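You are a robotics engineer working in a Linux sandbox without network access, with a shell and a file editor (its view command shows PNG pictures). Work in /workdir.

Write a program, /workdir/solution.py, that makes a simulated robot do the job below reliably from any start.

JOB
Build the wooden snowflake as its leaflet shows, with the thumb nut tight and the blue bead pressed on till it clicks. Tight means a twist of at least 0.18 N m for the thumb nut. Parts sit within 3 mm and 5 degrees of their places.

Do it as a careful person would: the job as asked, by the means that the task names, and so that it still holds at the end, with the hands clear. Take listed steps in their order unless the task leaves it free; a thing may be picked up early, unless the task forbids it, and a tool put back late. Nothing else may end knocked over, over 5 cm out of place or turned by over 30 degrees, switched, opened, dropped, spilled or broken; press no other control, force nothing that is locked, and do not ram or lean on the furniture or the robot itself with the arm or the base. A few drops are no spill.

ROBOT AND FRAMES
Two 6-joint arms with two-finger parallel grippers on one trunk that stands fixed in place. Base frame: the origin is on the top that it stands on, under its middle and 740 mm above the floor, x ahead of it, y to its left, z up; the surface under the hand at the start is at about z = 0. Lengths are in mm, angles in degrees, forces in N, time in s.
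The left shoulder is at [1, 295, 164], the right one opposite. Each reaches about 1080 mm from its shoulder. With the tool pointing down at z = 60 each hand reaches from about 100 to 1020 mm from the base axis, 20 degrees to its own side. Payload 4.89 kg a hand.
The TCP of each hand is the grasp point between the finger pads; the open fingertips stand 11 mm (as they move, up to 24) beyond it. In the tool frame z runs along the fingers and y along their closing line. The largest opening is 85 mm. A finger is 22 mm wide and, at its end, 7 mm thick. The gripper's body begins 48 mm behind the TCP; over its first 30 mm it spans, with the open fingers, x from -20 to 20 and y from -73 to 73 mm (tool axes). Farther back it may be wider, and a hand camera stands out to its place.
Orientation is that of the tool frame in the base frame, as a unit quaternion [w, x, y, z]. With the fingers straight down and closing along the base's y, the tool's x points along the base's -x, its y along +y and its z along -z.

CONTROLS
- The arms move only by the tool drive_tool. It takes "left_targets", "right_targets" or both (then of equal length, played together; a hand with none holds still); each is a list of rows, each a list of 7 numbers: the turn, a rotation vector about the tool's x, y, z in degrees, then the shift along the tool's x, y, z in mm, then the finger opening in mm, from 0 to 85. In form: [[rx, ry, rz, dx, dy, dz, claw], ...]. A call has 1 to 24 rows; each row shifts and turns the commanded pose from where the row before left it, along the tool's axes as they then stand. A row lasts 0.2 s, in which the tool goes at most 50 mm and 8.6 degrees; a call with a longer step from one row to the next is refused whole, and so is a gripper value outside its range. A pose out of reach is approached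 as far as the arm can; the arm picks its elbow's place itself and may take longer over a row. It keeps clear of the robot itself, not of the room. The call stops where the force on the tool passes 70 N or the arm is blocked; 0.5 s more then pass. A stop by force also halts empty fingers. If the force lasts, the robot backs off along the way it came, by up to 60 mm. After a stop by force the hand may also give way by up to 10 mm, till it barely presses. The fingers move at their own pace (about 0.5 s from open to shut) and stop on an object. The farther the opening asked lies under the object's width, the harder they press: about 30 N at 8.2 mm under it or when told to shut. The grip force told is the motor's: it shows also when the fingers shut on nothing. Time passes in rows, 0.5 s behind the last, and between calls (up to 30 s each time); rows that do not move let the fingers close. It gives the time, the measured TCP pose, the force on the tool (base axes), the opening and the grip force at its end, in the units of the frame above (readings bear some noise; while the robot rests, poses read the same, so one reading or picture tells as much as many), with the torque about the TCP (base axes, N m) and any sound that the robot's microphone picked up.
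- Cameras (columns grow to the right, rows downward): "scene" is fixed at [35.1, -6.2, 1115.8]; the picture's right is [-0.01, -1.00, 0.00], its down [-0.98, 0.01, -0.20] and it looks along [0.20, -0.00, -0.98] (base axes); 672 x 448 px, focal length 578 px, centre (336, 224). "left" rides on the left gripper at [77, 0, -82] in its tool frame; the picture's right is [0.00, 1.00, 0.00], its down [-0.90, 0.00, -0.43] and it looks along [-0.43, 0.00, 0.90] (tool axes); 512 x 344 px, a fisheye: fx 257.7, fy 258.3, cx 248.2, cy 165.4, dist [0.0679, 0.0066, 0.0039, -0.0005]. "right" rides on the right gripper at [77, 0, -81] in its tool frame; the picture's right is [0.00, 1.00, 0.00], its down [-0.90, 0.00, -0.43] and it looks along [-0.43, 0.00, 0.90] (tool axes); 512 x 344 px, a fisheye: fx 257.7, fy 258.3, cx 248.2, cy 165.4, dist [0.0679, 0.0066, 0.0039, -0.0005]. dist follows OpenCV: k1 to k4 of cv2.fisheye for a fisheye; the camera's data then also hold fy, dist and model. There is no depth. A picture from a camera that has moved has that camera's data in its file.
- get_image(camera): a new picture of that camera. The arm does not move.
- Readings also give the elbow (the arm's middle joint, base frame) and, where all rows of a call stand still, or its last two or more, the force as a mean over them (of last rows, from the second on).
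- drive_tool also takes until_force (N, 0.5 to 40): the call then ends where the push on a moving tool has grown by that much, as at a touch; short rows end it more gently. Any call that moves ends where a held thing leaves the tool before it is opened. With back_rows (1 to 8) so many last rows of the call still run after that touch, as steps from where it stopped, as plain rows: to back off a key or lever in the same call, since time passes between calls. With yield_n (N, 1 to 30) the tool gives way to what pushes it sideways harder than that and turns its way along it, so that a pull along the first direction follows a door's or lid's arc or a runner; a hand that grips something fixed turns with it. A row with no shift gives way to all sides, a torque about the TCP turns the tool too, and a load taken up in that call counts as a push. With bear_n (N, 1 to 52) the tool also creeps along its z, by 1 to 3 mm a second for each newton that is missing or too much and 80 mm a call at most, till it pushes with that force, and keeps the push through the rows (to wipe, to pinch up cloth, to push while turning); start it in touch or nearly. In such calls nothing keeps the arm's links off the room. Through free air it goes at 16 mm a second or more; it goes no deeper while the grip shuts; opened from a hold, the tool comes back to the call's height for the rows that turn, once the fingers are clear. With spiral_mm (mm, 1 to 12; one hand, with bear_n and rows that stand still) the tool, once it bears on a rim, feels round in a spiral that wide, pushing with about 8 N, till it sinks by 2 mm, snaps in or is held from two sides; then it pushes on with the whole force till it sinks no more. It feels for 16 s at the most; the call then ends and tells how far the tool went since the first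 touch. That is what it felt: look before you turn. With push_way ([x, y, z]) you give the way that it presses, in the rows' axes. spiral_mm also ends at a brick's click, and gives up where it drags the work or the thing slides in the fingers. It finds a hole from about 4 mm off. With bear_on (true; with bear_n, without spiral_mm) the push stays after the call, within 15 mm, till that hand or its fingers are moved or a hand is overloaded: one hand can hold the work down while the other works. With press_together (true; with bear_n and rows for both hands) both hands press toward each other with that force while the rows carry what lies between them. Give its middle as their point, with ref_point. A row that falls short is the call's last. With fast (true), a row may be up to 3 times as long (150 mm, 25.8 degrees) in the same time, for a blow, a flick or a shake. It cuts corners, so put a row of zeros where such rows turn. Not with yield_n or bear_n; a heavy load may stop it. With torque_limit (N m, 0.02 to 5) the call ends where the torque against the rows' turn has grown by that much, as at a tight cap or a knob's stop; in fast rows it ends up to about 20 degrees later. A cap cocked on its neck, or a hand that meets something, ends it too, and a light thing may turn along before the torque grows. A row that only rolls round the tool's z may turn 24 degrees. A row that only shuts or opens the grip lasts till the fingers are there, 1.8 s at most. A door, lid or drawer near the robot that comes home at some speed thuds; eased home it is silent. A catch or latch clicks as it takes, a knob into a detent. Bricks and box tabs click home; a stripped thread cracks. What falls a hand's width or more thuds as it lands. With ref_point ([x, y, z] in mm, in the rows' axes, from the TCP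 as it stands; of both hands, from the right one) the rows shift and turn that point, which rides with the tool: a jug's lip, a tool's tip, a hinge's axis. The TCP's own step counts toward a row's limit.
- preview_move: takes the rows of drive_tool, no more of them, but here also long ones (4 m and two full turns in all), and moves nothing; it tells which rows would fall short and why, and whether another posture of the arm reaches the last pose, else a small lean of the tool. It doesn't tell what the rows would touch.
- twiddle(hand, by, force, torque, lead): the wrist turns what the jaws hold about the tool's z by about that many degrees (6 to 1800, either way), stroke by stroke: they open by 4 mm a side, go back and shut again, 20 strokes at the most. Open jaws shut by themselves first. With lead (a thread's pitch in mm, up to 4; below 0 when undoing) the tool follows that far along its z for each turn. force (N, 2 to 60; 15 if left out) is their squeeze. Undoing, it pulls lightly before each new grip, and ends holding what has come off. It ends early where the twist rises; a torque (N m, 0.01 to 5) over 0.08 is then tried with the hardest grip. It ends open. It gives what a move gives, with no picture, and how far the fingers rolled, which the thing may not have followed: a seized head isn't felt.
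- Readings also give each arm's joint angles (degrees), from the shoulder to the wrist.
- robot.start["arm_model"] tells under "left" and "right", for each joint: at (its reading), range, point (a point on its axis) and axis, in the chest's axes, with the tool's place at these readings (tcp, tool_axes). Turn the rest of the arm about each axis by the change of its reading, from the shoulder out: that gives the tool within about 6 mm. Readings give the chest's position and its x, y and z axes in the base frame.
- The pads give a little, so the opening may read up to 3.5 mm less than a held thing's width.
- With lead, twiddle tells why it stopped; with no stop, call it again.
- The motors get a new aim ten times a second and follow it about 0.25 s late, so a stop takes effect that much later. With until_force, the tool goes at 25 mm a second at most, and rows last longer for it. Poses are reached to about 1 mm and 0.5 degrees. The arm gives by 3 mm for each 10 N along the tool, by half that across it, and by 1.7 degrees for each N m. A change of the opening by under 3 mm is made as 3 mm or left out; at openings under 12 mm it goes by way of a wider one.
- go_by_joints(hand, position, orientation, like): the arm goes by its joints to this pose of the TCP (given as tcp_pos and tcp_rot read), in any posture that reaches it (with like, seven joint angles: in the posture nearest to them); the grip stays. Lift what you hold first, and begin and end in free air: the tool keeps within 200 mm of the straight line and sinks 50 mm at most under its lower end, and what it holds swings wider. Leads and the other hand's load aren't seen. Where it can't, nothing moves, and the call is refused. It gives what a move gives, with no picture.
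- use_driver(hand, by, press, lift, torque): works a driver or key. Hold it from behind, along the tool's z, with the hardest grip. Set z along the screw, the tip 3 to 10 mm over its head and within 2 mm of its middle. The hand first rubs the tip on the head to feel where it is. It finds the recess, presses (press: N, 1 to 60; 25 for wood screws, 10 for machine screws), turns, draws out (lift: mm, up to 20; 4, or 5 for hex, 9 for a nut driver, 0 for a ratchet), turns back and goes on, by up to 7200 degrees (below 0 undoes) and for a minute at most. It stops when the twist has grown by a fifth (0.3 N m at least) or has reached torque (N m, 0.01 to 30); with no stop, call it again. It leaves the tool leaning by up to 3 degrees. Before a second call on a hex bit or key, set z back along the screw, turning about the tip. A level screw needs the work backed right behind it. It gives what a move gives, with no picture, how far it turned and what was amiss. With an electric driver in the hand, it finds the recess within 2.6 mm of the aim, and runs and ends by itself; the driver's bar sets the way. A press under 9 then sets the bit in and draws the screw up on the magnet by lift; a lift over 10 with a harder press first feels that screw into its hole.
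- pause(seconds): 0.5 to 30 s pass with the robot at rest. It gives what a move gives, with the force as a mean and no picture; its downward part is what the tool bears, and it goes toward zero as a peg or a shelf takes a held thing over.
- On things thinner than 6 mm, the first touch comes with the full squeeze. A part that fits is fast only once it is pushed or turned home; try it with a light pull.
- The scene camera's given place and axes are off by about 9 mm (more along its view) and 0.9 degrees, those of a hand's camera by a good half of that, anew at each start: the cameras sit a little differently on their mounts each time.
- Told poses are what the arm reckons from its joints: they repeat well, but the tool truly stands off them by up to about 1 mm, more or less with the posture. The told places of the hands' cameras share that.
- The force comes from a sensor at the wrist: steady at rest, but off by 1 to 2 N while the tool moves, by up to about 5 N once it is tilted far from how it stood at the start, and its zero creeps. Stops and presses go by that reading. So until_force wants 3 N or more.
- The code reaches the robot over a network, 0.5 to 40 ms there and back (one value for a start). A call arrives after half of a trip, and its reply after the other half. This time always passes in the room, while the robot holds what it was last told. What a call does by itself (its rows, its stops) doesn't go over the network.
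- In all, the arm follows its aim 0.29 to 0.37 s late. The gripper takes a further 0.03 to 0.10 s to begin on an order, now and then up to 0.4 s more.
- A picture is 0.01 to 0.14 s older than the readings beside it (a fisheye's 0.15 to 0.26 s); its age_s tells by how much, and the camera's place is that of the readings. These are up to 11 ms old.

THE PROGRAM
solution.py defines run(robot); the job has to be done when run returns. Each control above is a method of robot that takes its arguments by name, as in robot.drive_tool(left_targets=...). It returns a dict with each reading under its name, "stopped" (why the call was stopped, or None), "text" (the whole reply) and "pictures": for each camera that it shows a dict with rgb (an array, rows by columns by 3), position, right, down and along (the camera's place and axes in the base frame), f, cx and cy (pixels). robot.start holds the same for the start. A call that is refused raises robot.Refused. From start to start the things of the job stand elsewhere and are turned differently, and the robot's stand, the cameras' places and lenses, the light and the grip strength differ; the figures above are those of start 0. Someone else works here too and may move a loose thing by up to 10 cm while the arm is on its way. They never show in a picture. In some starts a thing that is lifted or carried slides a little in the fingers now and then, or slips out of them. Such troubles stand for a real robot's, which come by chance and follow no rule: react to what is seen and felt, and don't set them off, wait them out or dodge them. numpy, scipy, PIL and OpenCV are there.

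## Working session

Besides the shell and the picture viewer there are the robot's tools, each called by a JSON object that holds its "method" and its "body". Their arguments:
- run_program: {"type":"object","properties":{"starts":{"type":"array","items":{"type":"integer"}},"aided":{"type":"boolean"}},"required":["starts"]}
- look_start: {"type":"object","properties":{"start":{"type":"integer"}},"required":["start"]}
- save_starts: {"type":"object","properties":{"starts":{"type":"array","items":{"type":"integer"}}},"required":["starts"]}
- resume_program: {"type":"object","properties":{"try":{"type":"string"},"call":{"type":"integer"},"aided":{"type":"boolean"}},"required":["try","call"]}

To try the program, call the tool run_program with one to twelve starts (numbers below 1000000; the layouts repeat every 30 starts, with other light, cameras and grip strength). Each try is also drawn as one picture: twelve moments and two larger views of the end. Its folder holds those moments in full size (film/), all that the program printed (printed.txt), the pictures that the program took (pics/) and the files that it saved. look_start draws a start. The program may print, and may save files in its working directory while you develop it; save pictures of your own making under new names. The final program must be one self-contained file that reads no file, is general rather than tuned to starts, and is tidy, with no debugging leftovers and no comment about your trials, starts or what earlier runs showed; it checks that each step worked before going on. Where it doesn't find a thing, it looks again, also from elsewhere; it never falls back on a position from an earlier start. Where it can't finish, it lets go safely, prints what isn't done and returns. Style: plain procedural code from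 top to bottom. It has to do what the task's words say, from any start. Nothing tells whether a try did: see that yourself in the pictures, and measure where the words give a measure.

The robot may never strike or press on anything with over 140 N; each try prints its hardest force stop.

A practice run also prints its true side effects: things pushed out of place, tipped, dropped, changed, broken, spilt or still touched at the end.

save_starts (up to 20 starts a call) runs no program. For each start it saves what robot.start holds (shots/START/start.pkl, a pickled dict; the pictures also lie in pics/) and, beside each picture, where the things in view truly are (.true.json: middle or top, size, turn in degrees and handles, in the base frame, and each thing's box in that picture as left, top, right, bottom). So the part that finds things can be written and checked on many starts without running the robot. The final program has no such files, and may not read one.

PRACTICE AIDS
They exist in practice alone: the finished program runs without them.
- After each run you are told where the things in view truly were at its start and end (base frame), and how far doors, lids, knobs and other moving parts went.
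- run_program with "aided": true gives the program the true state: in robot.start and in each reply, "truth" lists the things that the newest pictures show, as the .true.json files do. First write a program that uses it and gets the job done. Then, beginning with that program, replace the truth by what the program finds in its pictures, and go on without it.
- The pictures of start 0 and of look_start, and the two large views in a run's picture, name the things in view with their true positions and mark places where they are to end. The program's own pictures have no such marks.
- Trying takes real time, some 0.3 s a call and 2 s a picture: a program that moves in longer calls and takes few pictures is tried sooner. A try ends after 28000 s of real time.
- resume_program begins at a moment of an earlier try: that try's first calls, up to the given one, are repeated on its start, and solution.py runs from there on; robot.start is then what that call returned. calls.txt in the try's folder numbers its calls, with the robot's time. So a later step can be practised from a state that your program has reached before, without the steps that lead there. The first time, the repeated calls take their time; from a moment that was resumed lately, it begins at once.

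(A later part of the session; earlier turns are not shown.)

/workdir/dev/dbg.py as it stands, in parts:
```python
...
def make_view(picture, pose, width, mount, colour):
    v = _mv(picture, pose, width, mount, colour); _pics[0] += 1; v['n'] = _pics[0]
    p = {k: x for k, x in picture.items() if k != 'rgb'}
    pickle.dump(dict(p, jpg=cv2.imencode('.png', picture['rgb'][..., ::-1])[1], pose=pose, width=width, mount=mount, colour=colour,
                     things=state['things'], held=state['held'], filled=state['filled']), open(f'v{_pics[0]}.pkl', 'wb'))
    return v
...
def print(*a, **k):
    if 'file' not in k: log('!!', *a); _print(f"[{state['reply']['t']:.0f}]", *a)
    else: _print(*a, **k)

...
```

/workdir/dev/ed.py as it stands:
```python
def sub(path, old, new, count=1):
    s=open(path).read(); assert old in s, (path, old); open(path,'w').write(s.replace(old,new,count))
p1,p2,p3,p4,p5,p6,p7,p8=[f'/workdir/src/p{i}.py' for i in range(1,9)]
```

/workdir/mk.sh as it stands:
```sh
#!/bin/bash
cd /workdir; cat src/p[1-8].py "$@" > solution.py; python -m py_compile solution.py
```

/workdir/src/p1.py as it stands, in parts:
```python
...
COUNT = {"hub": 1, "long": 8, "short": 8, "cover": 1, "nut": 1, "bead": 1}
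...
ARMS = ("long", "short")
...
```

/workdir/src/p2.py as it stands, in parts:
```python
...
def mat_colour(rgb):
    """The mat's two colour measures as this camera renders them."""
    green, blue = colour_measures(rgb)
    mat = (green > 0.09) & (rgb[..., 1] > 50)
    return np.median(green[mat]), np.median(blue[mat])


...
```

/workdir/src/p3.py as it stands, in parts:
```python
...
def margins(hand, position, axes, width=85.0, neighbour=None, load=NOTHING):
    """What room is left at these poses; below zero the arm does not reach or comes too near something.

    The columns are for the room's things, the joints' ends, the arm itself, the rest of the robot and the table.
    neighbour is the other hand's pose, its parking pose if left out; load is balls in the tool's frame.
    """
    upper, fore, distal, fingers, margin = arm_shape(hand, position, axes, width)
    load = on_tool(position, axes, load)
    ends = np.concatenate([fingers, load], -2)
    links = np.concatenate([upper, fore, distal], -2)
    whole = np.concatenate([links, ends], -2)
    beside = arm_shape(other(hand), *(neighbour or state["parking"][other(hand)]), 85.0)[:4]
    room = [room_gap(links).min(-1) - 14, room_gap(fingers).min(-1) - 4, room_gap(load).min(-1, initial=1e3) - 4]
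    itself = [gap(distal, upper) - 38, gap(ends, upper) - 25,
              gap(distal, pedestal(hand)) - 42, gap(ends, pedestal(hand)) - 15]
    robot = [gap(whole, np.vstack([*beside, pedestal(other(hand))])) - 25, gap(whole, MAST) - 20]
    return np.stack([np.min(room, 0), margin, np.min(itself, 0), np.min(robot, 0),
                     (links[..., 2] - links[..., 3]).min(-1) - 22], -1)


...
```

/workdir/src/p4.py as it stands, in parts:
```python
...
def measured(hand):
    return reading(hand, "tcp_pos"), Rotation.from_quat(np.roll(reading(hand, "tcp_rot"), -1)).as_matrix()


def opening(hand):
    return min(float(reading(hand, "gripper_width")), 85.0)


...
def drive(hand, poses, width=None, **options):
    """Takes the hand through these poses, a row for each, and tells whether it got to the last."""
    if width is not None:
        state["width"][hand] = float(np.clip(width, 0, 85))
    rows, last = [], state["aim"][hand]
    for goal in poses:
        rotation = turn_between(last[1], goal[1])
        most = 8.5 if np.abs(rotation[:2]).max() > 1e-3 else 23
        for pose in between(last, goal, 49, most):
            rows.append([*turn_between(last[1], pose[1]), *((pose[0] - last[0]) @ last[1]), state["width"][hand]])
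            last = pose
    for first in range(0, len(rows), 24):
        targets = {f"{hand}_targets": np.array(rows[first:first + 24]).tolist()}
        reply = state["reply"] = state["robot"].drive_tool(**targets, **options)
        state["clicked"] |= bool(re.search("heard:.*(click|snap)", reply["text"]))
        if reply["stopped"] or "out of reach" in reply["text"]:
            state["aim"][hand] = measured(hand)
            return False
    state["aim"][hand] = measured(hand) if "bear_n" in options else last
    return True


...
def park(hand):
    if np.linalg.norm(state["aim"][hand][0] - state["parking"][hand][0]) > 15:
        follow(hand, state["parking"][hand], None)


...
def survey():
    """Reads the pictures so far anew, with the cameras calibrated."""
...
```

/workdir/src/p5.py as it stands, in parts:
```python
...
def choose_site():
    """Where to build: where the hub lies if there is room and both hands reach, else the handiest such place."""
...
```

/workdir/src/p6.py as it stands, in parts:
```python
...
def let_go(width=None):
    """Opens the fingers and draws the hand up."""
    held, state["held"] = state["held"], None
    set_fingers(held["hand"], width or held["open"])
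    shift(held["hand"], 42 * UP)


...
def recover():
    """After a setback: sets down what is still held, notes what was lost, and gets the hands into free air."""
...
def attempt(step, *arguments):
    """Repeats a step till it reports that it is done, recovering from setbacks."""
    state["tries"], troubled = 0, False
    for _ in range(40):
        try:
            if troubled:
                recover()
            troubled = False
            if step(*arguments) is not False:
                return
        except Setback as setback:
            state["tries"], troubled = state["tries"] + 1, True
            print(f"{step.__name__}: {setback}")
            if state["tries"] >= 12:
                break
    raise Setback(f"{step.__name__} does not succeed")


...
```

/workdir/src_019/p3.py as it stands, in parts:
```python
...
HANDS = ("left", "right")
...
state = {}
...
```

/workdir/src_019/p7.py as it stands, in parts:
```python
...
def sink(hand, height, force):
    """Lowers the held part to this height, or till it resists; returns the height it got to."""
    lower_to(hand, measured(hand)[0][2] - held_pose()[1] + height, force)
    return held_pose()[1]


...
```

```bash
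cd /workdir && cat > src/p8.py <<'EOF'
# ---------------------------------------------------------------- the job

def begin(robot):
    start = robot.start
    state.update({"robot": robot, "reply": start, "random": np.random.default_rng(0), "tries": 0, "knocks": 0,
                  "things": [], "loose": dict(COUNT), "filled": set(), "held": None, "views": [], "first views": [],
                  "astray": False, "snug": False, "slack turns": 0, "clicked": False})
    for name in ("aim", "width", "mount", "colour", "camera", "parking"):
        state[name] = {}
    for hand in HANDS:
        picture, (position, axes) = start["pictures"][hand], measured(hand)
        state["aim"][hand], state["width"][hand] = (position, axes), 85.0
        state["mount"][hand], state["colour"][hand] = np.zeros(6), mat_colour(picture["rgb"])
        view = make_view(picture, (position, axes), opening(hand), np.zeros(6), state["colour"][hand])
        state["camera"][hand] = (view["position"] - position) @ axes, axes.T @ view["axes"]
        state["first views"].append({**view, "hand": hand})
    survey()


def withdraw():
    """Sets down what is still held and takes both hands clear of the work."""
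    if state["held"]:
        sink(state["held"]["hand"], 0.3, 6)
        let_go()
    recover()
    for hand in HANDS:
        park(hand)


def run(robot):
    begin(robot)
    to_do = ["long arms", "short arms", "cover", "thumb nut", "bead", "last check"]
    try:
        for hand in HANDS:
            attempt(calibrate, hand)
        survey()
        attempt(search, *COUNT)
        state["site"] = choose_site()

        for kind in ARMS:
            for _ in range(COUNT[kind]):
                attempt(fit_arm, kind)
            to_do.remove(f"{kind} arms")
        attempt(true_up)

        attempt(thread_on, "cover")
        to_do.remove("cover")

        attempt(thread_on, "nut")
        attempt(tighten_nut)
        to_do.remove("thumb nut")

        attempt(thread_on, "bead")
        attempt(press_bead)
        to_do.remove("bead")

        attempt(true_up)
        print("The snowflake is built.")
    except (Setback, robot.Refused) as trouble:
        print(f"Stopping, because {trouble}. Not done: {', '.join(to_do)}.")
    try:
        withdraw()
    except (Setback, robot.Refused) as trouble:
        print(f"The hands are not parked, because {trouble}.")
EOF
python - <<'EOF'
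import sys; sys.path.insert(0,'dev')
from ed import *
sub(p4,'''        if reply["stopped"] or "out of reach" in reply["text"]:
''','''        state["knocks"] += "passed its limit" in (reply["stopped"] or "")
        if reply["stopped"] or "out of reach" in reply["text"]:
''')
sub(p3,'''    return np.stack([np.min(room, 0), margin,''','''    return np.stack([np.min(room, 0) - 15 * state["knocks"], margin,''')
sub(p6,'''            if state["tries"] >= 12:''','''            if state["tries"] >= 12 or state["knocks"] >= 3:''')
EOF
grep -rh "passed its limit" runs/*/printed.txt runs/*/log.txt runs/*/calls.txt 2>/dev/null | head -3; ./mk.sh dev/dbg.py; ls runs | tail -30; du -sh runs; df -h /workdir | tail -1; nproc
```

```text
[667]   drive right [288.2 187.3  57.6] [-2.8 -0.9  1.2] ['stops so far: 1, the hardest at 70 N', 'stopped in row 3 (right hand): the force on the tool passed its limit at 70 N (the readings are from after the stop); the commanded pose is now the measured one']
[670]   drive right [299.4 209.4  57.7] [-3.7 -0.9  1.3] ['stops so far: 2, the hardest at 91 N', 'stopped in row 11 (right hand): the force on the tool passed its limit at 91 N (the readings are from after the stop); the commanded pose is now the measured one']
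[671]   drive right [299.2 227.7  60. ] [ 0.5  0.1 -1. ] ['stops so far: 3, the hardest at 120 N', 'stopped in row 3 (right hand): the force on the tool passed its limit at 120 N (the readings are from after the stop); the commanded pose is now the measured one']
012_start0
012_start2
013_start0
014_start0
014_start5
015_start5
016_start5
017_start5
018_start1
018_start3
018_start4
018_start6
019_start10
019_start11
019_start12
019_start4
019_start6
019_start7
019_start8
019_start9
020_start0
020_start1
020_start2
020_start3
020_start4
020_start5
020_start6
020_start7
020_start8
020_start9
1.1G	runs
/dev/vda        252G  2.7G   79G   4% /
2
```

{"method": "run_program", "body": {"starts": [10,12,13,14,15,16,17,18,19,20]}}

```text
start 10: the program ran to its end; ended at 1730 s after 1249 calls; force stops 0; side effects: none; picture: runs/021_start10/film.png
truly, at the start (base frame, mm): snowflake hub middle [427.0, -397.0, 25.0], turned -14.0 degrees; long snowflake arm middle [95.0, -227.0, 6.0], turned -141.0 degrees; short snowflake arm middle [236.0, -646.0, 6.0], turned 48.0 degrees; long snowflake arm middle [218.0, -441.0, 6.0], turned -66.0 degrees; short snowflake arm middle [481.0, -503.0, 6.0], turned -6.0 degrees; long snowflake arm middle [67.0, -115.0, 6.0], turned -2.0 degrees; short snowflake arm middle [158.0, -816.0, 6.0], turned -15.0 degrees; long snowflake arm middle [237.0, 6.0, 6.0], turned -40.0 degrees; short snowflake arm middle [225.0, -753.0, 6.0], turned 28.0 degrees; long snowflake arm middle [452.0, -230.0, 6.0], turned 126.0 degrees; short snowflake arm middle [448.0, -828.0, 6.0], turned 150.0 degrees; long snowflake arm middle [256.0, -237.0, 6.0], turned -2.0 degrees; short snowflake arm middle [304.0, -329.0, 6.0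], turned 95.0 degrees; long snowflake arm middle [574.0, -71.0, 6.0], turned -64.0 degrees; short snowflake arm middle [329.0, -688.0, 6.0], turned 34.0 degrees; long snowflake arm middle [415.0, -98.0, 6.0], turned -49.0 degrees
truly, at the end (base frame, mm): snowflake hub middle [376.0, -72.0, 25.0], turned -14.0 degrees; long snowflake arm middle [284.0, -50.0, 6.0], turned 167.0 degrees; short snowflake arm middle [426.0, -7.0, 6.0], turned 51.0 degrees; long snowflake arm middle [400.0, 19.0, 6.0], turned 74.0 degrees; short snowflake arm middle [442.0, -122.0, 6.0], turned -38.0 degrees; long snowflake arm middle [328.0, 9.0, 6.0], turned 120.0 degrees; short snowflake arm middle [458.0, -61.0, 6.0], turned 6.0 degrees; long snowflake arm middle [457.0, -25.0, 6.0], turned 29.0 degrees; short snowflake arm middle [365.0, 9.0, 6.0], turned 97.0 degrees; long snowflake arm middle [295.0, -118.0, 6.0], turned -151.0 degrees; short snowflake arm middle [327.0, -139.0, 9.0], turned -125.0 degrees; long snowflake arm middle [467.0, -96.0, 6.0], turned -16.0 degrees; short snowflake arm middle [295.0, -85.0, 6.0], turned -169.0 degrees; long snowflake arm middle [425.0, -154.0, 6.0], turned -60.0 degrees; short snowflake arm middle [311.0, -23.0, 6.0], turned 143.0 degrees; long snowflake arm middle [354.0, -164.0, 6.0], turned -102.0 degrees
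[294] fit_arm: the left hand was stopped on its way
[295] fit_arm: the left hand was stopped on its way
[296] fit_arm: the left hand was stopped on its way
[297] fit_arm: the left hand was stopped on its way
[299] fit_arm: the left hand was stopped on its way
[300] fit_arm: the left hand was stopped on its way
[434] fit_arm: the right hand was stopped on its way
[555] fit_arm: the right hand was stopped on its way
[581] fit_arm: the arm did not drop into its pocket
[606] fit_arm: the arm did not drop into its pocket
[636] fit_arm: the arm did not drop into its pocket
[663] fit_arm: the arm did not drop into its pocket
[688] fit_arm: the arm did not drop into its pocket
[714] fit_arm: the arm did not drop into its pocket
[743] fit_arm: the arm did not drop into its pocket
[769] fit_arm: the arm did not drop into its pocket
[793] fit_arm: the arm did not drop into its pocket
[881] fit_arm: the arm did not drop into its pocket
[910] fit_arm: the arm did not drop into its pocket
[934] fit_arm: the arm did not drop into its pocket
[965] fit_arm: the arm did not drop into its pocket
[993] fit_arm: the arm did not drop into its pocket
[1021] fit_arm: the arm did not drop into its pocket
[1050] fit_arm: the arm did not drop into its pocket
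[1085] fit_arm: the arm did not drop into its pocket
[1114] fit_arm: the arm did not drop into its pocket
[1139] fit_arm: the arm did not drop into its pocket
[1168] fit_arm: the arm did not drop into its pocket
[1224] fit_arm: the arm did not drop into its pocket
[1255] fit_arm: the arm did not drop into its pocket
[1286] fit_arm: the arm did not drop into its pocket
[1313] fit_arm: the arm did not drop into its pocket
[1334] fit_arm: the right hand was stopped on its way
[1408] fit_arm: the arm did not drop into its pocket
[1434] fit_arm: the arm did not drop into its pocket
[1464] fit_arm: the arm did not drop into its pocket
[1492] fit_arm: the arm did not drop into its pocket
[1518] fit_arm: the arm did not drop into its pocket
[1547] fit_arm: the arm did not drop into its pocket
[1574] fit_arm: the arm did not drop into its pocket
[1598] fit_arm: the arm has shifted in the fingers
[1621] fit_arm: the arm did not drop into its pocket
[1649] fit_arm: the arm did not drop into its pocket
[1676] fit_arm: the arm did not drop into its pocket
[1722] fit_arm: the arm did not drop into its pocket
[1722] Stopping, because fit_arm does not succeed. Not done: short arms, cover, thumb nut, bead, last check.

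start 12: the program ran to its end; ended at 1025 s after 695 calls; force stops 0; side effects: none; picture: runs/021_start12/film.png
truly, at the start (base frame, mm): snowflake hub middle [249.0, -87.0, 25.0], turned -89.0 degrees; long snowflake arm middle [307.0, 93.0, 6.0], turned -64.0 degrees; short snowflake arm middle [481.0, -382.0, 6.0], turned -2.0 degrees; long snowflake arm middle [279.0, 197.0, 6.0], turned -1.0 degrees; short snowflake arm middle [355.0, -544.0, 6.0], turned 63.0 degrees; long snowflake arm middle [109.0, 207.0, 6.0], turned -43.0 degrees; short snowflake arm middle [136.0, -262.0, 6.0], turned -45.0 degrees; long snowflake arm middle [131.0, 4.0, 6.0], turned 108.0 degrees; short snowflake arm middle [347.0, -246.0, 6.0], turned 132.0 degrees; long snowflake arm middle [462.0, 24.0, 6.0], turned 100.0 degrees; short snowflake arm middle [677.0, -393.0, 6.0], turned -103.0 degrees; long snowflake arm middle [583.0, 197.0, 6.0], turned -34.0 degrees; short snowflake arm middle [525.0, -543.0, 6.0], turned 93.0 degrees; long snowflake arm middle [414.0, 167.0, 6.0], turned -116.0 degrees; short snowflake arm middle [152.0, -522.0, 6.0], turned 158.0 degrees; long snowflake arm middle [404.0, 324.0, 6.0], turned 44.0 degrees
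truly, at the end (base frame, mm): snowflake hub middle [248.0, -88.0, 25.0], turned -92.0 degrees; long snowflake arm middle [246.0, -182.0, 6.0], turned -91.0 degrees; short snowflake arm middle [216.0, -163.0, 6.0], turned -112.0 degrees; long snowflake arm middle [343.0, -90.0, 6.0], turned 0.0 degrees; short snowflake arm middle [172.0, -118.0, 6.0], turned -157.0 degrees; long snowflake arm middle [183.0, -19.0, 6.0], turned 134.0 degrees; short snowflake arm middle [325.0, -58.0, 6.0], turned 23.0 degrees; long snowflake arm middle [154.0, -86.0, 6.0], turned 180.0 degrees; short snowflake arm middle [173.0, -54.0, 6.0], turned 158.0 degrees; long snowflake arm middle [251.0, 7.0, 6.0], turned 89.0 degrees; short snowflake arm middle [278.0, -164.0, 6.0], turned -67.0 degrees; long snowflake arm middle [313.0, -156.0, 6.0], turned -46.0 degrees; short snowflake arm middle [282.0, -12.0, 6.0], turned 68.0 degrees; long snowflake arm middle [180.0, -153.0, 6.0], turned -135.0 degrees; short snowflake arm middle [324.0, -121.0, 6.0], turned -23.0 degrees; long snowflake arm middle [317.0, -23.0, 6.0], turned 44.0 degrees
[119] fit_arm: the right hand was stopped on its way
[135] fit_arm: the fingers missed the long part
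[148] fit_arm: the right hand was stopped on its way
[158] fit_arm: the long part is not where it was
[268] fit_arm: the arm did not drop into its pocket
[328] fit_arm: the long part slipped out
[707] fit_arm: the arm has shifted in the fingers
[1021] The snowflake is built.

start 13: the program ran to its end; ended at 630 s after 424 calls; force stops 2, the hardest at 75 N; side effects: none; picture: runs/021_start13/film.png
truly, at the start (base frame, mm): snowflake hub middle [463.0, -185.0, 25.0], turned -6.0 degrees; long snowflake arm middle [89.0, -148.0, 6.0], turned -71.0 degrees; short snowflake arm middle [336.0, -300.0, 6.0], turned 2.0 degrees; long snowflake arm middle [418.0, -70.0, 6.0], turned -175.0 degrees; short snowflake arm middle [192.0, -302.0, 6.0], turned -180.0 degrees; long snowflake arm middle [246.0, 158.0, 6.0], turned 8.0 degrees; short snowflake arm middle [613.0, -506.0, 6.0], turned 156.0 degrees; long snowflake arm middle [187.0, 238.0, 6.0], turned -9.0 degrees; short snowflake arm middle [399.0, -612.0, 6.0], turned -166.0 degrees; long snowflake arm middle [395.0, 196.0, 6.0], turned -77.0 degrees; short snowflake arm middle [425.0, -398.0, 6.0], turned 164.0 degrees; long snowflake arm middle [359.0, 40.0, 6.0], turned -124.0 degrees; short snowflake arm middle [283.0, -648.0, 6.0], turned 13.0 degrees; long snowflake arm middle [503.0, 123.0, 6.0], turned -152.0 degrees; short snowflake arm middle [193.0, -528.0, 6.0], turned 110.0 degrees; long snowflake arm middle [503.0, 258.0, 6.0], turned -89.0 degrees
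truly, at the end (base frame, mm): snowflake hub middle [376.0, -123.0, 25.0], turned -5.0 degrees; long snowflake arm middle [448.0, -64.0, 6.0], turned 40.0 degrees; short snowflake arm middle [336.0, -300.0, 6.0], turned 2.0 degrees; long snowflake arm middle [282.0, -116.0, 6.0], turned 175.0 degrees; short snowflake arm middle [192.0, -302.0, 6.0], turned -180.0 degrees; long snowflake arm middle [317.0, -51.0, 6.0], turned 129.0 degrees; short snowflake arm middle [613.0, -506.0, 6.0], turned 156.0 degrees; long snowflake arm middle [469.0, -132.0, 6.0], turned -5.0 degrees; short snowflake arm middle [400.0, -202.0, 6.0], turned -74.0 degrees; long snowflake arm middle [304.0, -185.0, 6.0], turned -139.0 degrees; short snowflake arm middle [304.0, -86.0, 6.0], turned 152.0 degrees; long snowflake arm middle [367.0, -216.0, 6.0], turned -97.0 degrees; short snowflake arm middle [297.0, -148.0, 6.0], turned -163.0 degrees; long snowflake arm middle [384.0, -31.0, 6.0], turned 85.0 degrees; short snowflake arm middle [193.0, -528.0, 6.0], turned 110.0 degrees; long snowflake arm middle [436.0, -196.0, 6.0], turned -51.0 degrees
[460] fit_arm: the fingers met something beside the short part
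[533] fit_arm: the fingers met something beside the short part
[541] fit_arm: the fingers met something beside the short part
[549] fit_arm: the fingers met something beside the short part
[557] fit_arm: the fingers met something beside the short part
[566] fit_arm: the fingers met something beside the short part
[575] fit_arm: the fingers met something beside the short part
[585] fit_arm: the fingers met something beside the short part
[594] fit_arm: the fingers met something beside the short part
[602] fit_arm: the fingers met something beside the short part
[610] fit_arm: the fingers met something beside the short part
[618] fit_arm: the fingers met something beside the short part
[626] fit_arm: the fingers met something beside the short part
[626] Stopping, because fit_arm does not succeed. Not done: short arms, cover, thumb nut, bead, last check.

start 14: the program ran to its end; ended at 1018 s after 662 calls; force stops 0; side effects: none; picture: runs/021_start14/film.png
truly, at the start (base frame, mm): snowflake hub middle [362.0, 25.0, 25.0], turned -91.0 degrees; long snowflake arm middle [523.0, 447.0, 6.0], turned 165.0 degrees; short snowflake arm middle [217.0, -186.0, 6.0], turned -14.0 degrees; long snowflake arm middle [180.0, 15.0, 6.0], turned -176.0 degrees; short snowflake arm middle [384.0, -249.0, 6.0], turned 0.0 degrees; long snowflake arm middle [99.0, 270.0, 6.0], turned 146.0 degrees; short snowflake arm middle [492.0, -301.0, 6.0], turned 90.0 degrees; long snowflake arm middle [297.0, 383.0, 6.0], turned 170.0 degrees; short snowflake arm middle [368.0, -326.0, 6.0], turned 171.0 degrees; long snowflake arm middle [560.0, 319.0, 6.0], turned -178.0 degrees; short snowflake arm middle [361.0, -433.0, 6.0], turned 78.0 degrees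; long snowflake arm middle [479.0, 47.0, 6.0], turned -86.0 degrees; short snowflake arm middle [626.0, -439.0, 6.0], turned 86.0 degrees; long snowflake arm middle [358.0, 197.0, 6.0], turned 139.0 degrees; short snowflake arm middle [141.0, -70.0, 6.0], turned -10.0 degrees; long snowflake arm middle [477.0, 217.0, 6.0], turned 81.0 degrees
truly, at the end (base frame, mm): snowflake hub middle [365.0, 25.0, 25.0], turned -95.0 degrees; long snowflake arm middle [458.0, 16.0, 6.0], turned -5.0 degrees; short snowflake arm middle [389.0, -53.0, 6.0], turned -73.0 degrees; long snowflake arm middle [272.0, 32.0, 6.0], turned 177.0 degrees; short snowflake arm middle [437.0, -13.0, 6.0], turned -28.0 degrees; long snowflake arm middle [357.0, -68.0, 6.0], turned -95.0 degrees; short snowflake arm middle [340.0, 103.0, 6.0], turned 109.0 degrees; long snowflake arm middle [425.0, -47.0, 6.0], turned -51.0 degrees; short snowflake arm middle [327.0, -48.0, 6.0], turned -118.0 degrees; long snowflake arm middle [373.0, 119.0, 6.0], turned 86.0 degrees; short snowflake arm middle [287.0, 0.0, 6.0], turned -161.0 degrees; long snowflake arm middle [293.0, -36.0, 6.0], turned -140.0 degrees; short snowflake arm middle [293.0, 62.0, 6.0], turned 155.0 degrees; long snowflake arm middle [304.0, 97.0, 6.0], turned 131.0 degrees; short snowflake arm middle [403.0, 98.0, 6.0], turned 64.0 degrees; long snowflake arm middle [438.0, 86.0, 6.0], turned 40.0 degrees
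[113] fit_arm: the left hand was stopped on its way
[149] fit_arm: the fingers missed the long part
[597] fit_arm: the short part slipped out
[1014] The snowflake is built.

start 15: the program ran to its end; ended at 1070 s after 728 calls; force stops 0; side effects: none; picture: runs/021_start15/film.png
truly, at the start (base frame, mm): snowflake hub middle [362.0, 52.0, 25.0], turned 4.0 degrees; long snowflake arm middle [109.0, 3.0, 6.0], turned 92.0 degrees; short snowflake arm middle [330.0, -354.0, 6.0], turned 17.0 degrees; long snowflake arm middle [253.0, 148.0, 6.0], turned -91.0 degrees; short snowflake arm middle [230.0, -20.0, 6.0], turned -177.0 degrees; long snowflake arm middle [256.0, 278.0, 6.0], turned -1.0 degrees; short snowflake arm middle [179.0, -142.0, 6.0], turned 166.0 degrees; long snowflake arm middle [284.0, 444.0, 6.0], turned -32.0 degrees; short snowflake arm middle [482.0, -148.0, 6.0], turned -180.0 degrees; long snowflake arm middle [464.0, 178.0, 6.0], turned 179.0 degrees; short snowflake arm middle [401.0, -96.0, 6.0], turned 77.0 degrees; long snowflake arm middle [452.0, 282.0, 6.0], turned 24.0 degrees; short snowflake arm middle [539.0, -423.0, 6.0], turned 165.0 degrees; long snowflake arm middle [438.0, 361.0, 6.0], turned 0.0 degrees; short snowflake arm middle [98.0, -213.0, 6.0], turned 2.0 degrees; long snowflake arm middle [519.0, 448.0, 6.0], turned -148.0 degrees
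truly, at the end (base frame, mm): snowflake hub middle [361.0, 50.0, 25.0], turned -1.0 degrees; long snowflake arm middle [362.0, 144.0, 6.0], turned 90.0 degrees; short snowflake arm middle [330.0, 125.0, 6.0], turned 113.0 degrees; long snowflake arm middle [361.0, -44.0, 6.0], turned -89.0 degrees; short snowflake arm middle [392.0, -25.0, 6.0], turned -66.0 degrees; long snowflake arm middle [295.0, -17.0, 6.0], turned -134.0 degrees; short snowflake arm middle [286.0, 81.0, 6.0], turned 158.0 degrees; long snowflake arm middle [427.0, -17.0, 6.0], turned -44.0 degrees; short snowflake arm middle [286.0, 18.0, 6.0], turned -156.0 degrees; long snowflake arm middle [295.0, 117.0, 6.0], turned 135.0 degrees; short snowflake arm middle [437.0, 18.0, 6.0], turned -21.0 degrees; long snowflake arm middle [429.0, 116.0, 6.0], turned 45.0 degrees; short snowflake arm middle [393.0, 126.0, 6.0], turned 67.0 degrees; long snowflake arm middle [455.0, 49.0, 6.0], turned -1.0 degrees; short snowflake arm middle [330.0, -25.0, 6.0], turned -111.0 degrees; long snowflake arm middle [267.0, 50.0, 6.0], turned -180.0 degrees
[1066] The snowflake is built.

start 16: the program ran to its end; ended at 1070 s after 716 calls; force stops 1, the hardest at 70 N; side effects: none; picture: runs/021_start16/film.png
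truly, at the start (base frame, mm): snowflake hub middle [343.0, -27.0, 25.0], turned -150.0 degrees; long snowflake arm middle [129.0, 94.0, 6.0], turned -137.0 degrees; short snowflake arm middle [190.0, -21.0, 6.0], turned 66.0 degrees; long snowflake arm middle [278.0, 156.0, 6.0], turned -83.0 degrees; short snowflake arm middle [484.0, -14.0, 6.0], turned 93.0 degrees; long snowflake arm middle [219.0, 293.0, 6.0], turned -156.0 degrees; short snowflake arm middle [370.0, -250.0, 6.0], turned -165.0 degrees; long snowflake arm middle [214.0, 434.0, 6.0], turned -170.0 degrees; short snowflake arm middle [477.0, -126.0, 6.0], turned -112.0 degrees; long snowflake arm middle [374.0, 162.0, 6.0], turned 134.0 degrees; short snowflake arm middle [121.0, -107.0, 6.0], turned -117.0 degrees; long snowflake arm middle [608.0, 374.0, 6.0], turned -112.0 degrees; short snowflake arm middle [314.0, -379.0, 6.0], turned 54.0 degrees; long snowflake arm middle [474.0, 187.0, 6.0], turned -78.0 degrees; short snowflake arm middle [519.0, -458.0, 6.0], turned 135.0 degrees; long snowflake arm middle [517.0, 380.0, 6.0], turned -97.0 degrees
truly, at the end (base frame, mm): snowflake hub middle [345.0, -26.0, 25.0], turned -152.0 degrees; long snowflake arm middle [261.0, -70.0, 6.0], turned -153.0 degrees; short snowflake arm middle [397.0, 37.0, 6.0], turned 52.0 degrees; long snowflake arm middle [434.0, -54.0, 6.0], turned -18.0 degrees; short snowflake arm middle [337.0, 56.0, 6.0], turned 96.0 degrees; long snowflake arm middle [301.0, 57.0, 6.0], turned 118.0 degrees; short snowflake arm middle [293.0, -89.0, 6.0], turned -130.0 degrees; long snowflake arm middle [373.0, 64.0, 6.0], turned 73.0 degrees; short snowflake arm middle [352.0, -107.0, 6.0], turned -86.0 degrees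; long snowflake arm middle [255.0, 2.0, 6.0], turned 162.0 degrees; short snowflake arm middle [407.0, -78.0, 6.0], turned -40.0 degrees; long snowflake arm middle [428.0, 18.0, 6.0], turned 28.0 degrees; short snowflake arm middle [264.0, -33.0, 6.0], turned -175.0 degrees; long snowflake arm middle [388.0, -109.0, 6.0], turned -63.0 degrees; short snowflake arm middle [426.0, -18.0, 6.0], turned 6.0 degrees; long snowflake arm middle [318.0, -116.0, 6.0], turned -106.0 degrees
[352] fit_arm: the left hand was stopped on its way
[444] fit_arm: the arm did not drop into its pocket
[694] fit_arm: the arm did not drop into its pocket
[1066] The snowflake is built.

start 17: the program ran to its end; ended at 1066 s after 714 calls; force stops 1, the hardest at 70 N; side effects: none; picture: runs/021_start17/film.png
truly, at the start (base frame, mm): snowflake hub middle [374.0, -259.0, 25.0], turned 89.0 degrees; long snowflake arm middle [363.0, -14.0, 6.0], turned -159.0 degrees; short snowflake arm middle [196.0, -301.0, 6.0], turned -4.0 degrees; long snowflake arm middle [389.0, 81.0, 6.0], turned 4.0 degrees; short snowflake arm middle [226.0, -400.0, 6.0], turned 106.0 degrees; long snowflake arm middle [209.0, 150.0, 6.0], turned 29.0 degrees; short snowflake arm middle [322.0, -595.0, 6.0], turned 20.0 degrees; long snowflake arm middle [161.0, 245.0, 6.0], turned -17.0 degrees; short snowflake arm middle [290.0, -493.0, 6.0], turned 95.0 degrees; long snowflake arm middle [248.0, -109.0, 6.0], turned 94.0 degrees; short snowflake arm middle [579.0, -484.0, 6.0], turned -78.0 degrees; long snowflake arm middle [462.0, -53.0, 6.0], turned -89.0 degrees; short snowflake arm middle [282.0, -227.0, 6.0], turned -89.0 degrees; long snowflake arm middle [557.0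, 79.0, 6.0], turned 17.0 degrees; short snowflake arm middle [522.0, -476.0, 6.0], turned -102.0 degrees; long snowflake arm middle [654.0, 171.0, 6.0], turned -162.0 degrees
truly, at the end (base frame, mm): snowflake hub middle [279.0, -102.0, 25.0], turned 88.0 degrees; long snowflake arm middle [215.0, -31.0, 6.0], turned 131.0 degrees; short snowflake arm middle [356.0, -73.0, 6.0], turned 21.0 degrees; long snowflake arm middle [372.0, -106.0, 6.0], turned -3.0 degrees; short snowflake arm middle [251.0, -24.0, 6.0], turned 110.0 degrees; long snowflake arm middle [348.0, -37.0, 6.0], turned 43.0 degrees; short snowflake arm middle [202.0, -129.0, 6.0], turned -161.0 degrees; long snowflake arm middle [341.0, -171.0, 6.0], turned -48.0 degrees; short snowflake arm middle [204.0, -67.0, 6.0], turned 155.0 degrees; long snowflake arm middle [185.0, -97.0, 6.0], turned 176.0 degrees; short snowflake arm middle [352.0, -136.0, 6.0], turned -25.0 degrees; long snowflake arm middle [274.0, -195.0, 6.0], turned -94.0 degrees; short snowflake arm middle [244.0, -176.0, 6.0], turned -116.0 degrees; long snowflake arm middle [210.0, -166.0, 6.0], turned -138.0 degrees; short snowflake arm middle [306.0, -179.0, 6.0], turned -71.0 degrees; long snowflake arm middle [284.0, -7.0, 6.0], turned 86.0 degrees
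[106] fit_arm: the fingers met something beside the long part
[346] fit_arm: the long part is not where it was
[970] press_bead: the bead has not clicked
[985] press_bead: the bead has not clicked
[1060] The snowflake is built.

start 18: the program ran to its end; ended at 596 s after 430 calls; force stops 0; side effects: none; picture: runs/021_start18/film.png
truly, at the start (base frame, mm): snowflake hub middle [258.0, -16.0, 25.0], turned 84.0 degrees; long snowflake arm middle [479.0, 156.0, 6.0], turned -121.0 degrees; short snowflake arm middle [291.0, -134.0, 6.0], turned -15.0 degrees; long snowflake arm middle [332.0, 255.0, 6.0], turned 4.0 degrees; short snowflake arm middle [452.0, 56.0, 6.0], turned -160.0 degrees; long snowflake arm middle [209.0, 149.0, 6.0], turned -68.0 degrees; short snowflake arm middle [529.0, -415.0, 6.0], turned -141.0 degrees; long snowflake arm middle [207.0, 367.0, 6.0], turned -178.0 degrees; short snowflake arm middle [415.0, -368.0, 6.0], turned 31.0 degrees; long snowflake arm middle [363.0, 359.0, 6.0], turned 48.0 degrees; short snowflake arm middle [478.0, -43.0, 6.0], turned -162.0 degrees; long snowflake arm middle [331.0, 150.0, 6.0], turned -9.0 degrees; short snowflake arm middle [653.0, -205.0, 6.0], turned -60.0 degrees; long snowflake arm middle [614.0, 364.0, 6.0], turned -175.0 degrees; short snowflake arm middle [212.0, -394.0, 6.0], turned -56.0 degrees; long snowflake arm middle [511.0, 462.0, 6.0], turned -121.0 degrees
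truly, at the end (base frame, mm): snowflake hub middle [258.0, -16.0, 25.0], turned 84.0 degrees; long snowflake arm middle [249.0, -108.0, 6.0], turned -96.0 degrees; short snowflake arm middle [330.0, -55.0, 6.0], turned -28.0 degrees; long snowflake arm middle [331.0, 44.0, 6.0], turned 40.0 degrees; short snowflake arm middle [180.0, -39.0, 6.0], turned -163.0 degrees; long snowflake arm middle [186.0, -75.0, 6.0], turned -140.0 degrees; short snowflake arm middle [456.0, -380.0, 6.0], turned -147.0 degrees; long snowflake arm middle [199.0, 57.0, 6.0], turned 129.0 degrees; short snowflake arm middle [337.0, 8.0, 6.0], turned 17.0 degrees; long snowflake arm middle [267.0, 77.0, 6.0], turned 84.0 degrees; short snowflake arm middle [234.0, 62.0, 6.0], turned 106.0 degrees; long snowflake arm middle [351.0, -25.0, 6.0], turned -6.0 degrees; short snowflake arm middle [659.0, -201.0, 6.0], turned -60.0 degrees; long snowflake arm middle [318.0, -88.0, 6.0], turned -50.0 degrees; short snowflake arm middle [297.0, 57.0, 6.0], turned 62.0 degrees; long snowflake arm middle [165.0, -6.0, 6.0], turned 174.0 degrees
[103] fit_arm: the left hand was stopped on its way
[466] fit_arm: the arm has shifted in the fingers
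[546] fit_arm: the fingers missed the short part
[578] fit_arm: the left hand was stopped on its way
[579] fit_arm: the left hand was stopped on its way
[581] fit_arm: the left hand was stopped on its way
[582] fit_arm: the left hand was stopped on its way
[582] fit_arm: the left hand was stopped on its way
[584] fit_arm: the left hand was stopped on its way
[584] fit_arm: the left hand was stopped on its way
[585] fit_arm: the left hand was stopped on its way
[586] fit_arm: the left hand was stopped on its way
[587] fit_arm: the left hand was stopped on its way
[588] fit_arm: the left hand was stopped on its way
[588] Stopping, because fit_arm does not succeed. Not done: short arms, cover, thumb nut, bead, last check.

start 19: the program ran to its end; ended at 1198 s after 778 calls; force stops 0; side effects: none; picture: runs/021_start19/film.png
truly, at the start (base frame, mm): snowflake hub middle [372.0, -85.0, 25.0], turned -87.0 degrees; long snowflake arm middle [216.0, 120.0, 6.0], turned -168.0 degrees; short snowflake arm middle [312.0, -220.0, 6.0], turned -27.0 degrees; long snowflake arm middle [407.0, 71.0, 6.0], turned -1.0 degrees; short snowflake arm middle [314.0, -339.0, 6.0], turned 72.0 degrees; long snowflake arm middle [576.0, 332.0, 6.0], turned -56.0 degrees; short snowflake arm middle [387.0, -431.0, 6.0], turned -174.0 degrees; long snowflake arm middle [215.0, 184.0, 6.0], turned 0.0 degrees; short snowflake arm middle [227.0, -406.0, 6.0], turned 114.0 degrees; long snowflake arm middle [425.0, 195.0, 6.0], turned -27.0 degrees; short snowflake arm middle [168.0, -234.0, 6.0], turned 128.0 degrees; long snowflake arm middle [261.0, 3.0, 6.0], turned 84.0 degrees; short snowflake arm middle [128.0, -95.0, 6.0], turned -38.0 degrees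; long snowflake arm middle [102.0, 209.0, 6.0], turned 81.0 degrees; short snowflake arm middle [618.0, -381.0, 6.0], turned -167.0 degrees; long snowflake arm middle [211.0, 312.0, 6.0], turned 176.0 degrees
truly, at the end (base frame, mm): snowflake hub middle [375.0, -88.0, 25.0], turned -90.0 degrees; long snowflake arm middle [280.0, -88.0, 6.0], turned -180.0 degrees; short snowflake arm middle [344.0, -163.0, 6.0], turned -111.0 degrees; long snowflake arm middle [309.0, -154.0, 6.0], turned -134.0 degrees; short snowflake arm middle [298.0, -56.0, 6.0], turned 157.0 degrees; long snowflake arm middle [441.0, -153.0, 6.0], turned -44.0 degrees; short snowflake arm middle [406.0, -162.0, 6.0], turned -66.0 degrees; long snowflake arm middle [441.0, -21.0, 6.0], turned 46.0 degrees; short snowflake arm middle [299.0, -119.0, 6.0], turned -158.0 degrees; long snowflake arm middle [469.0, -87.0, 6.0], turned 1.0 degrees; short snowflake arm middle [343.0, -12.0, 6.0], turned 113.0 degrees; long snowflake arm middle [374.0, 7.0, 6.0], turned 91.0 degrees; short snowflake arm middle [450.0, -55.0, 6.0], turned 24.0 degrees; long snowflake arm middle [308.0, -21.0, 6.0], turned 135.0 degrees; short snowflake arm middle [405.0, -11.0, 6.0], turned 69.0 degrees; long snowflake arm middle [375.0, -181.0, 6.0], turned -89.0 degrees
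[136] fit_arm: the fingers missed the short part
[140] fit_arm: the short part is not where it was
[537] fit_arm: the short part slipped out
[725] fit_arm: the arm has shifted in the fingers
[1192] The snowflake is built.

start 20: the program ran to its end; ended at 1112 s after 778 calls; force stops 0; side effects: none; picture: runs/021_start20/film.png
truly, at the start (base frame, mm): snowflake hub middle [435.0, 122.0, 25.0], turned 148.0 degrees; long snowflake arm middle [476.0, 372.0, 6.0], turned -163.0 degrees; short snowflake arm middle [232.0, 25.0, 6.0], turned -79.0 degrees; long snowflake arm middle [181.0, 245.0, 6.0], turned -173.0 degrees; short snowflake arm middle [160.0, -75.0, 6.0], turned 11.0 degrees; long snowflake arm middle [235.0, 439.0, 6.0], turned -4.0 degrees; short snowflake arm middle [340.0, -109.0, 6.0], turned -162.0 degrees; long snowflake arm middle [275.0, 505.0, 6.0], turned 11.0 degrees; short snowflake arm middle [421.0, -367.0, 6.0], turned -83.0 degrees; long snowflake arm middle [362.0, 304.0, 6.0], turned -94.0 degrees; short snowflake arm middle [463.0, -41.0, 6.0], turned 36.0 degrees; long snowflake arm middle [221.0, 139.0, 6.0], turned -26.0 degrees; short snowflake arm middle [387.0, -210.0, 6.0], turned -106.0 degrees; long snowflake arm middle [187.0, 345.0, 6.0], turned 166.0 degrees; short snowflake arm middle [257.0, -432.0, 6.0], turned -27.0 degrees; long snowflake arm middle [536.0, 470.0, 6.0], turned -33.0 degrees
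truly, at the end (base frame, mm): snowflake hub middle [377.0, 147.0, 25.0], turned 142.0 degrees; long snowflake arm middle [303.0, 205.0, 6.0], turned 143.0 degrees; short snowflake arm middle [355.0, 69.0, 6.0], turned -105.0 degrees; long snowflake arm middle [320.0, 73.0, 6.0], turned -127.0 degrees; short snowflake arm middle [337.0, 219.0, 6.0], turned 121.0 degrees; long snowflake arm middle [283.0, 136.0, 6.0], turned -174.0 degrees; short snowflake arm middle [305.0, 107.0, 6.0], turned -150.0 degrees; long snowflake arm middle [471.0, 159.0, 6.0], turned 7.0 degrees; short snowflake arm middle [455.0, 126.0, 6.0], turned -14.0 degrees; long snowflake arm middle [435.0, 222.0, 6.0], turned 53.0 degrees; short snowflake arm middle [448.0, 188.0, 6.0], turned 31.0 degrees; long snowflake arm middle [388.0, 55.0, 6.0], turned -83.0 degrees; short snowflake arm middle [417.0, 77.0, 6.0], turned -60.0 degrees; long snowflake arm middle [366.0, 242.0, 6.0], turned 98.0 degrees; short snowflake arm middle [399.0, 226.0, 6.0], turned 76.0 degrees; long snowflake arm middle [451.0, 90.0, 6.0], turned -38.0 degrees
[23] calibrate: the views of the hub do not agree
[193] fit_arm: the long part slipped out
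[210] fit_arm: the long part slipped out
[361] fit_arm: the left hand was stopped on its way
[505] fit_arm: the short part slipped out
[685] fit_arm: the arm did not drop into its pocket
[1108] The snowflake is built.
```

```bash
cd /workdir; for s in 10 12 14 16 18 20; do echo "== $s"; grep -B2 "stopped on its way" runs/021_start$s/log.txt | cut -c1-420 | head -24; done
```

```text
== 10
[292] SEATED left 8
[294]   drive left [ 170.1 -184.9  106. ] [-0.2 -0.1 -0.6] ['left hand out of reach, approached as far as the arm can: row 6 (row 6: the arm would meet the other arm; short by 15.0 mm and 4.0 degrees)']
[294] !! fit_arm: the left hand was stopped on its way
[295]   drive left [ 170.4 -184.8  106.1] [-0.1  0.  -0.7] ['left hand out of reach, approached as far as the arm can: row 1 (row 1: the arm would meet the other arm; short by 25.0 mm and 7.0 degrees)']
[295] !! fit_arm: the left hand was stopped on its way
[296]   drive left [ 170.3 -184.8  106.1] [-0.2  0.2 -0.9] ['left hand out of reach, approached as far as the arm can: row 1 (row 1: the arm would meet the other arm; short by 25.0 mm and 7.0 degrees)']
[296] !! fit_arm: the left hand was stopped on its way
[297]   drive left [ 170.3 -184.8  106.1] [-0.4  0.2 -0.7] ['left hand out of reach, approached as far as the arm can: row 1 (row 1: the arm would meet the other arm; short by 17.0 mm and 7.0 degrees)']
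[297] !! fit_arm: the left hand was stopped on its way
[299]   drive left [ 170.3 -184.8  106.1] [-0.3 -0.1 -0.6] ['left hand out of reach, approached as far as the arm can: row 1 (row 1: the arm would meet the other arm; short by 11.0 mm and 7.0 degrees)']
[299] !! fit_arm: the left hand was stopped on its way
[300]   drive left [ 170.3 -184.8  106.1] [-0.2 -0.2 -0.8] ['left hand out of reach, approached as far as the arm can: row 1 (row 1: the arm would meet the other arm; short by 11.0 mm and 7.0 degrees)']
[300] !! fit_arm: the left hand was stopped on its way
--
[432] plan right 3 [[166.0, -140.0, 54.0], [168.0, 9.0, 54.0], [313.0, 26.0, 55.0]]
[434]   drive right [176.8  10.4  54.1] [ 0.1  0.5 -0.9] ['stopped in row 6 (right hand): the held thing left the tool; the commanded pose is now the measured one']
[434] !! fit_arm: the right hand was stopped on its way
--
[553] plan right 3 [[423.0, -814.0, 56.0], [299.0, -469.0, 56.0], [293.0, -186.0, 56.0]]
[555]   drive right [ 348.7 -605.7   55.9] [ 0.1  0.  -0.3] ['stopped in row 6 (right hand): the held thing left the tool; the commanded pose is now the measured one']
[555] !! fit_arm: the right hand was stopped on its way
--
[1332] plan right 3 [[202.0, 35.0, 56.0], [228.0, 88.0, 56.0], [356.0, 64.0, 56.0]]
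[1334]   drive right [245.7  84.6  55.5] [-0.7  1.2  0. ] ['stopped in row 7 (right hand): the held thing left the tool; the commanded pose is now the measured one']
== 12
[117] took right long [131.25   3.97 108.42] cost 80 w 10.8 37.0 [-44.    0.2  25.5]
[119]   drive right [141.2  50.9  55.8] [-0.3  0.4 -0.3] ['stopped in row 8 (right hand): the held thing left the tool; the commanded pose is now the measured one']
[119] !! fit_arm: the right hand was stopped on its way
--
[146] plan right 4 [[416.0, -127.0, 59.0], [466.0, -129.0, 59.0], [444.0, -331.0, 59.0], [355.0, -400.0, 59.0]]
[148]   drive right [ 456.9 -217.    59.1] [0.  0.2 0. ] ['stopped in row 6 (right hand): the held thing left the tool; the commanded pose is now the measured one']
[148] !! fit_arm: the right hand was stopped on its way
== 14
[112] took left long [358.06 196.34 139.17] cost 0 w 35.6 29.0 [-6.37 -0.08 24.7 ]
[113]   drive left [359.9 273.6  54.3] [ 0.1 -0.3  0.3] ['stopped in row 3 (left hand): the held thing left the tool; the commanded pose is now the measured one']
[113] !! fit_arm: the left hand was stopped on its way
== 16
[349] plan left 4 [[227.0, 436.0, 56.0], [450.0, 335.0, 57.0], [394.0, 203.0, 57.0], [322.0, 229.0, 57.0]]
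[352]   drive left [277.7 412.7  57.5] [-0.3 -2.1 -1.2] ['stopped in row 8 (left hand): the held thing left the tool; the commanded pose is now the measured one']
[352] !! fit_arm: the left hand was stopped on its way
== 18
[101] took left short [ 290.19 -134.73  345.16] cost 0 w 19.7 31.8 [27.67  0.02 26.3 ]
[103]   drive left [ 398.6 -170.    55.4] [-0.1  0.1  0.1] ['stopped in row 6 (left hand): the held thing left the tool; the commanded pose is now the measured one']
[103] !! fit_arm: the left hand was stopped on its way
--
[568] plan left 4 [[424.0, 630.0, 420.0], [340.0, -287.0, 102.0], [405.0, -412.0, 102.0], [437.0, -392.0, 102.0]]
[578]   drive left [ 390.2 -374.7  103.9] [0.1 0.1 0. ] ['left hand out of reach, approached as far as the arm can: row 5 (row 5: the arm would meet the other arm; short by 14.0 mm and 3.0 degrees)']
[578] !! fit_arm: the left hand was stopped on its way
[578] plan left 3 [[390.0, -375.0, 104.0], [429.0, -398.0, 102.0], [437.0, -392.0, 102.0]]
[579]   drive left [ 390.2 -374.7  103.9] [-0.4  0.3  0. ] ['left hand out of reach, approached as far as the arm can: row 1 (row 1: the arm would meet the other arm; short by 23.0 mm and 4.0 degrees)']
[579] !! fit_arm: the left hand was stopped on its way
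[579] plan left 3 [[390.0, -375.0, 104.0], [400.0, -392.0, 103.0], [437.0, -392.0, 102.0]]
[581]   drive left [ 407.9 -392.   102.4] [-0.6  0.   0.3] ['left hand out of reach, approached as far as the arm can: row 4 (row 4: the arm would meet the other arm; short by 29.0 mm and 4.0 degrees)']
[581] !! fit_arm: the left hand was stopped on its way
[582]   drive left [ 409.2 -391.8  102.5] [-0.7 -0.1  0. ] ['left hand out of reach, approached as far as the arm can: row 1 (row 1: the arm would meet the other arm; short by 28.0 mm and 4.0 degrees)']
[582] !! fit_arm: the left hand was stopped on its way
[582]   drive left [ 409.2 -391.9  102.4] [-0.4 -0.1 -0.3] ['left hand out of reach, approached as far as the arm can: row 1 (row 1: the arm would meet the other arm; short by 28.0 mm and 4.0 degrees)']
[582] !! fit_arm: the left hand was stopped on its way
[584]   drive left [ 409.2 -391.9  102.4] [-0.5 -0.1 -0.2] ['left hand out of reach, approached as far as the arm can: row 1 (row 1: the arm would meet the other arm; short by 28.0 mm and 4.0 degrees)']
[584] !! fit_arm: the left hand was stopped on its way
[584]   drive left [ 409.2 -391.9  102.4] [-0.4 -0.2 -0.1] ['left hand out of reach, approached as far as the arm can: row 1 (row 1: the arm would meet the other arm; short by 28.0 mm and 4.0 degrees)']
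[584] !! fit_arm: the left hand was stopped on its way
[585]   drive left [ 409.2 -391.9  102.4] [-0.6 -0.1 -0.1] ['left hand out of reach, approached as far as the arm can: row 1 (row 1: the arm would meet the other arm; short by 28.0 mm and 4.0 degrees)']
[585] !! fit_arm: the left hand was stopped on its way
[586]   drive left [ 409.2 -391.9  102.4] [-0.1 -0.3  0. ] ['left hand out of reach, approached as far as the arm can: row 1 (row 1: the arm would meet the other arm; short by 28.0 mm and 4.0 degrees)']
== 20
[359] plan left 4 [[370.0, 378.0, 54.0], [491.0, 351.0, 54.0], [479.0, 235.0, 54.0], [489.0, 176.0, 54.0]]
[361]   drive left [485.7 303.8  54.8] [0.  0.5 0. ] ['stopped in row 6 (left hand): the held thing left the tool; the commanded pose is now the measured one']
[361] !! fit_arm: the left hand was stopped on its way
```

```bash
cd /workdir && grep -h "passed its limit" runs/021_*/log.txt | cut -c1-300; for s in 13 16 17; do echo "== $s"; grep -B4 -A3 "passed its limit" runs/021_start$s/log.txt | cut -c1-250 | head -30; done
```

```text
[460]   drive right [ 362.5 -299.3   29.9] [-0.1  0.1 -0.3] ['stops so far: 1, the hardest at 70 N', 'stopped in row 10 (right hand): the force on the tool passed its limit at 70 N (the readings are from after the stop); the commanded pose is now the measured one']
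[618]   drive right [ 362.9 -299.2   29.6] [ 0.1 -0.1  0.6] ['stops so far: 2, the hardest at 75 N', 'stopped in row 10 (right hand): the force on the tool passed its limit at 75 N (the readings are from after the stop); the commanded pose is now the measured one']
[1034]   drive right [346.3 -25.8  83.4] [-1.6 -0.2  2.2] ['heard: snap', 'stops so far: 1, the hardest at 70 N', 'stopped in row 2 (right hand): the force on the tool passed its limit at 70 N (the readings are from after the stop); the commanded pose is now the measured one']
[966]   drive right [ 277.9 -101.4   83.8] [0.  0.5 1.7] ['stops so far: 1, the hardest at 70 N', 'stopped in row 2 (right hand): the force on the tool passed its limit at 70 N (the readings are from after the stop); the commanded pose is now the measured one']
== 13
[443]   lineup 0.0 [-0.28  0.18] -0.02
[446]   fit 51 short d [ 0.87 -0.15] -0.1 z 0.0 [-0. -0.] vis 0.98 fit 1.0 42
[449] SEATED right 7
[456] obs 52 right [ 282. -298.  190.] seen snb list bchnssssss
[460]   drive right [ 362.5 -299.3   29.9] [-0.1  0.1 -0.3] ['stops so far: 1, the hardest at 70 N', 'stopped in row 10 (right hand): the force on the tool passed its limit at 70 N (the readings are from after the stop); the commanded pose is now the
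[460] !! fit_arm: the fingers met something beside the short part
[462]   drive right [ 362.1 -299.1   69.9] [ 0.1  0.1 -0.6] ['stops so far: 1, the hardest at 70 N']
[467]   drive right [ 375.5 -617.1  102.8] [ 0.   0.4 -0.3] ['stops so far: 1, the hardest at 70 N']
--
[611]   drive right [ 362.  -299.2   69.5] [ 0.2 -0.6 -0.6] ['stops so far: 1, the hardest at 70 N']
[612]   drive right [ 357.3 -299.7  102. ] [ 0.3 -0.9 -0.6] ['stops so far: 1, the hardest at 70 N']
[613] obs 69 right [ 281. -298.  188.] seen snb list bchnssss
[615]   drive right [ 362.  -298.8   55.8] [ 0.1 -0.7 -0.3] ['stops so far: 1, the hardest at 70 N']
[618]   drive right [ 362.9 -299.2   29.6] [ 0.1 -0.1  0.6] ['stops so far: 2, the hardest at 75 N', 'stopped in row 10 (right hand): the force on the tool passed its limit at 75 N (the readings are from after the stop); the commanded pose is now the
[618] !! fit_arm: the fingers met something beside the short part
[619]   drive right [ 362.8 -299.2   69.9] [ 0.4 -0.7 -0.7] ['stops so far: 2, the hardest at 75 N']
[620]   drive right [ 357.5 -299.6  102.3] [ 0.4  0.2 -0.8] ['stops so far: 2, the hardest at 75 N']
== 16
[1027]   fit 95 hub d [0.39 0.06] -0.73 z 0.0 [ 0. -0.] vis 1.0 fit 1.0 80
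[1027] hub 95 [345.03 -26.37  27.58]
[1027] obs 95 right [433.  -5. 276.] seen  list h
[1031]   drive right [345.5 -25.9  84.7] [-0.2  0.1  1.5] ["stopped in row 5 (right hand): the force on the tool changed by as much as was asked; the commanded pose now lies on the row's line, as far along as the tool got"]
[1034]   drive right [346.3 -25.8  83.4] [-1.6 -0.2  2.2] ['heard: snap', 'stops so far: 1, the hardest at 70 N', 'stopped in row 2 (right hand): the force on the tool passed its limit at 70 N (the readings are from after the stop); the commanded pos
[1035]   drive right [346.3 -25.8 117.8] [-0.4 -0.1  0.1] ['stops so far: 1, the hardest at 70 N']
[1035]   pressed right -161.9 0.0 [346.3 -25.8 117.8] [-0.4 -0.1  0.1] -0.02 [ 0.  -1.5 -0.9]
[1036]   drive right [352.2 -25.2 188.5] [-0.2  0.1  0.1] ['stops so far: 1, the hardest at 70 N']
== 17
[959]   fit 94 hub d [ 0.53 -0.41] -0.76 z 0.0 [-0. -0.] vis 1.0 fit 1.0 80
[959] hub 94 [ 277.56 -102.43   -2.75]
[959] obs 94 right [ 295. -182.  278.] seen  list h
[963]   drive right [ 277.2 -102.3   85. ] [-0.3  0.5  1.3] ["stopped in row 5 (right hand): the force on the tool changed by as much as was asked; the commanded pose now lies on the row's line, as far along as the tool got"]
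[966]   drive right [ 277.9 -101.4   83.8] [0.  0.5 1.7] ['stops so far: 1, the hardest at 70 N', 'stopped in row 2 (right hand): the force on the tool passed its limit at 70 N (the readings are from after the stop); the commanded pose is now the mea
[969]   drive right [ 278.8 -100.5   83.1] [-7.5 -5.8 50.2] ['stops so far: 1, the hardest at 70 N']
[970]   drive right [ 277.8 -101.4   99.5] [ 0.   0.3 -0.1] ['stops so far: 1, the hardest at 70 N']
[970] !! press_bead: the bead has not clicked
```

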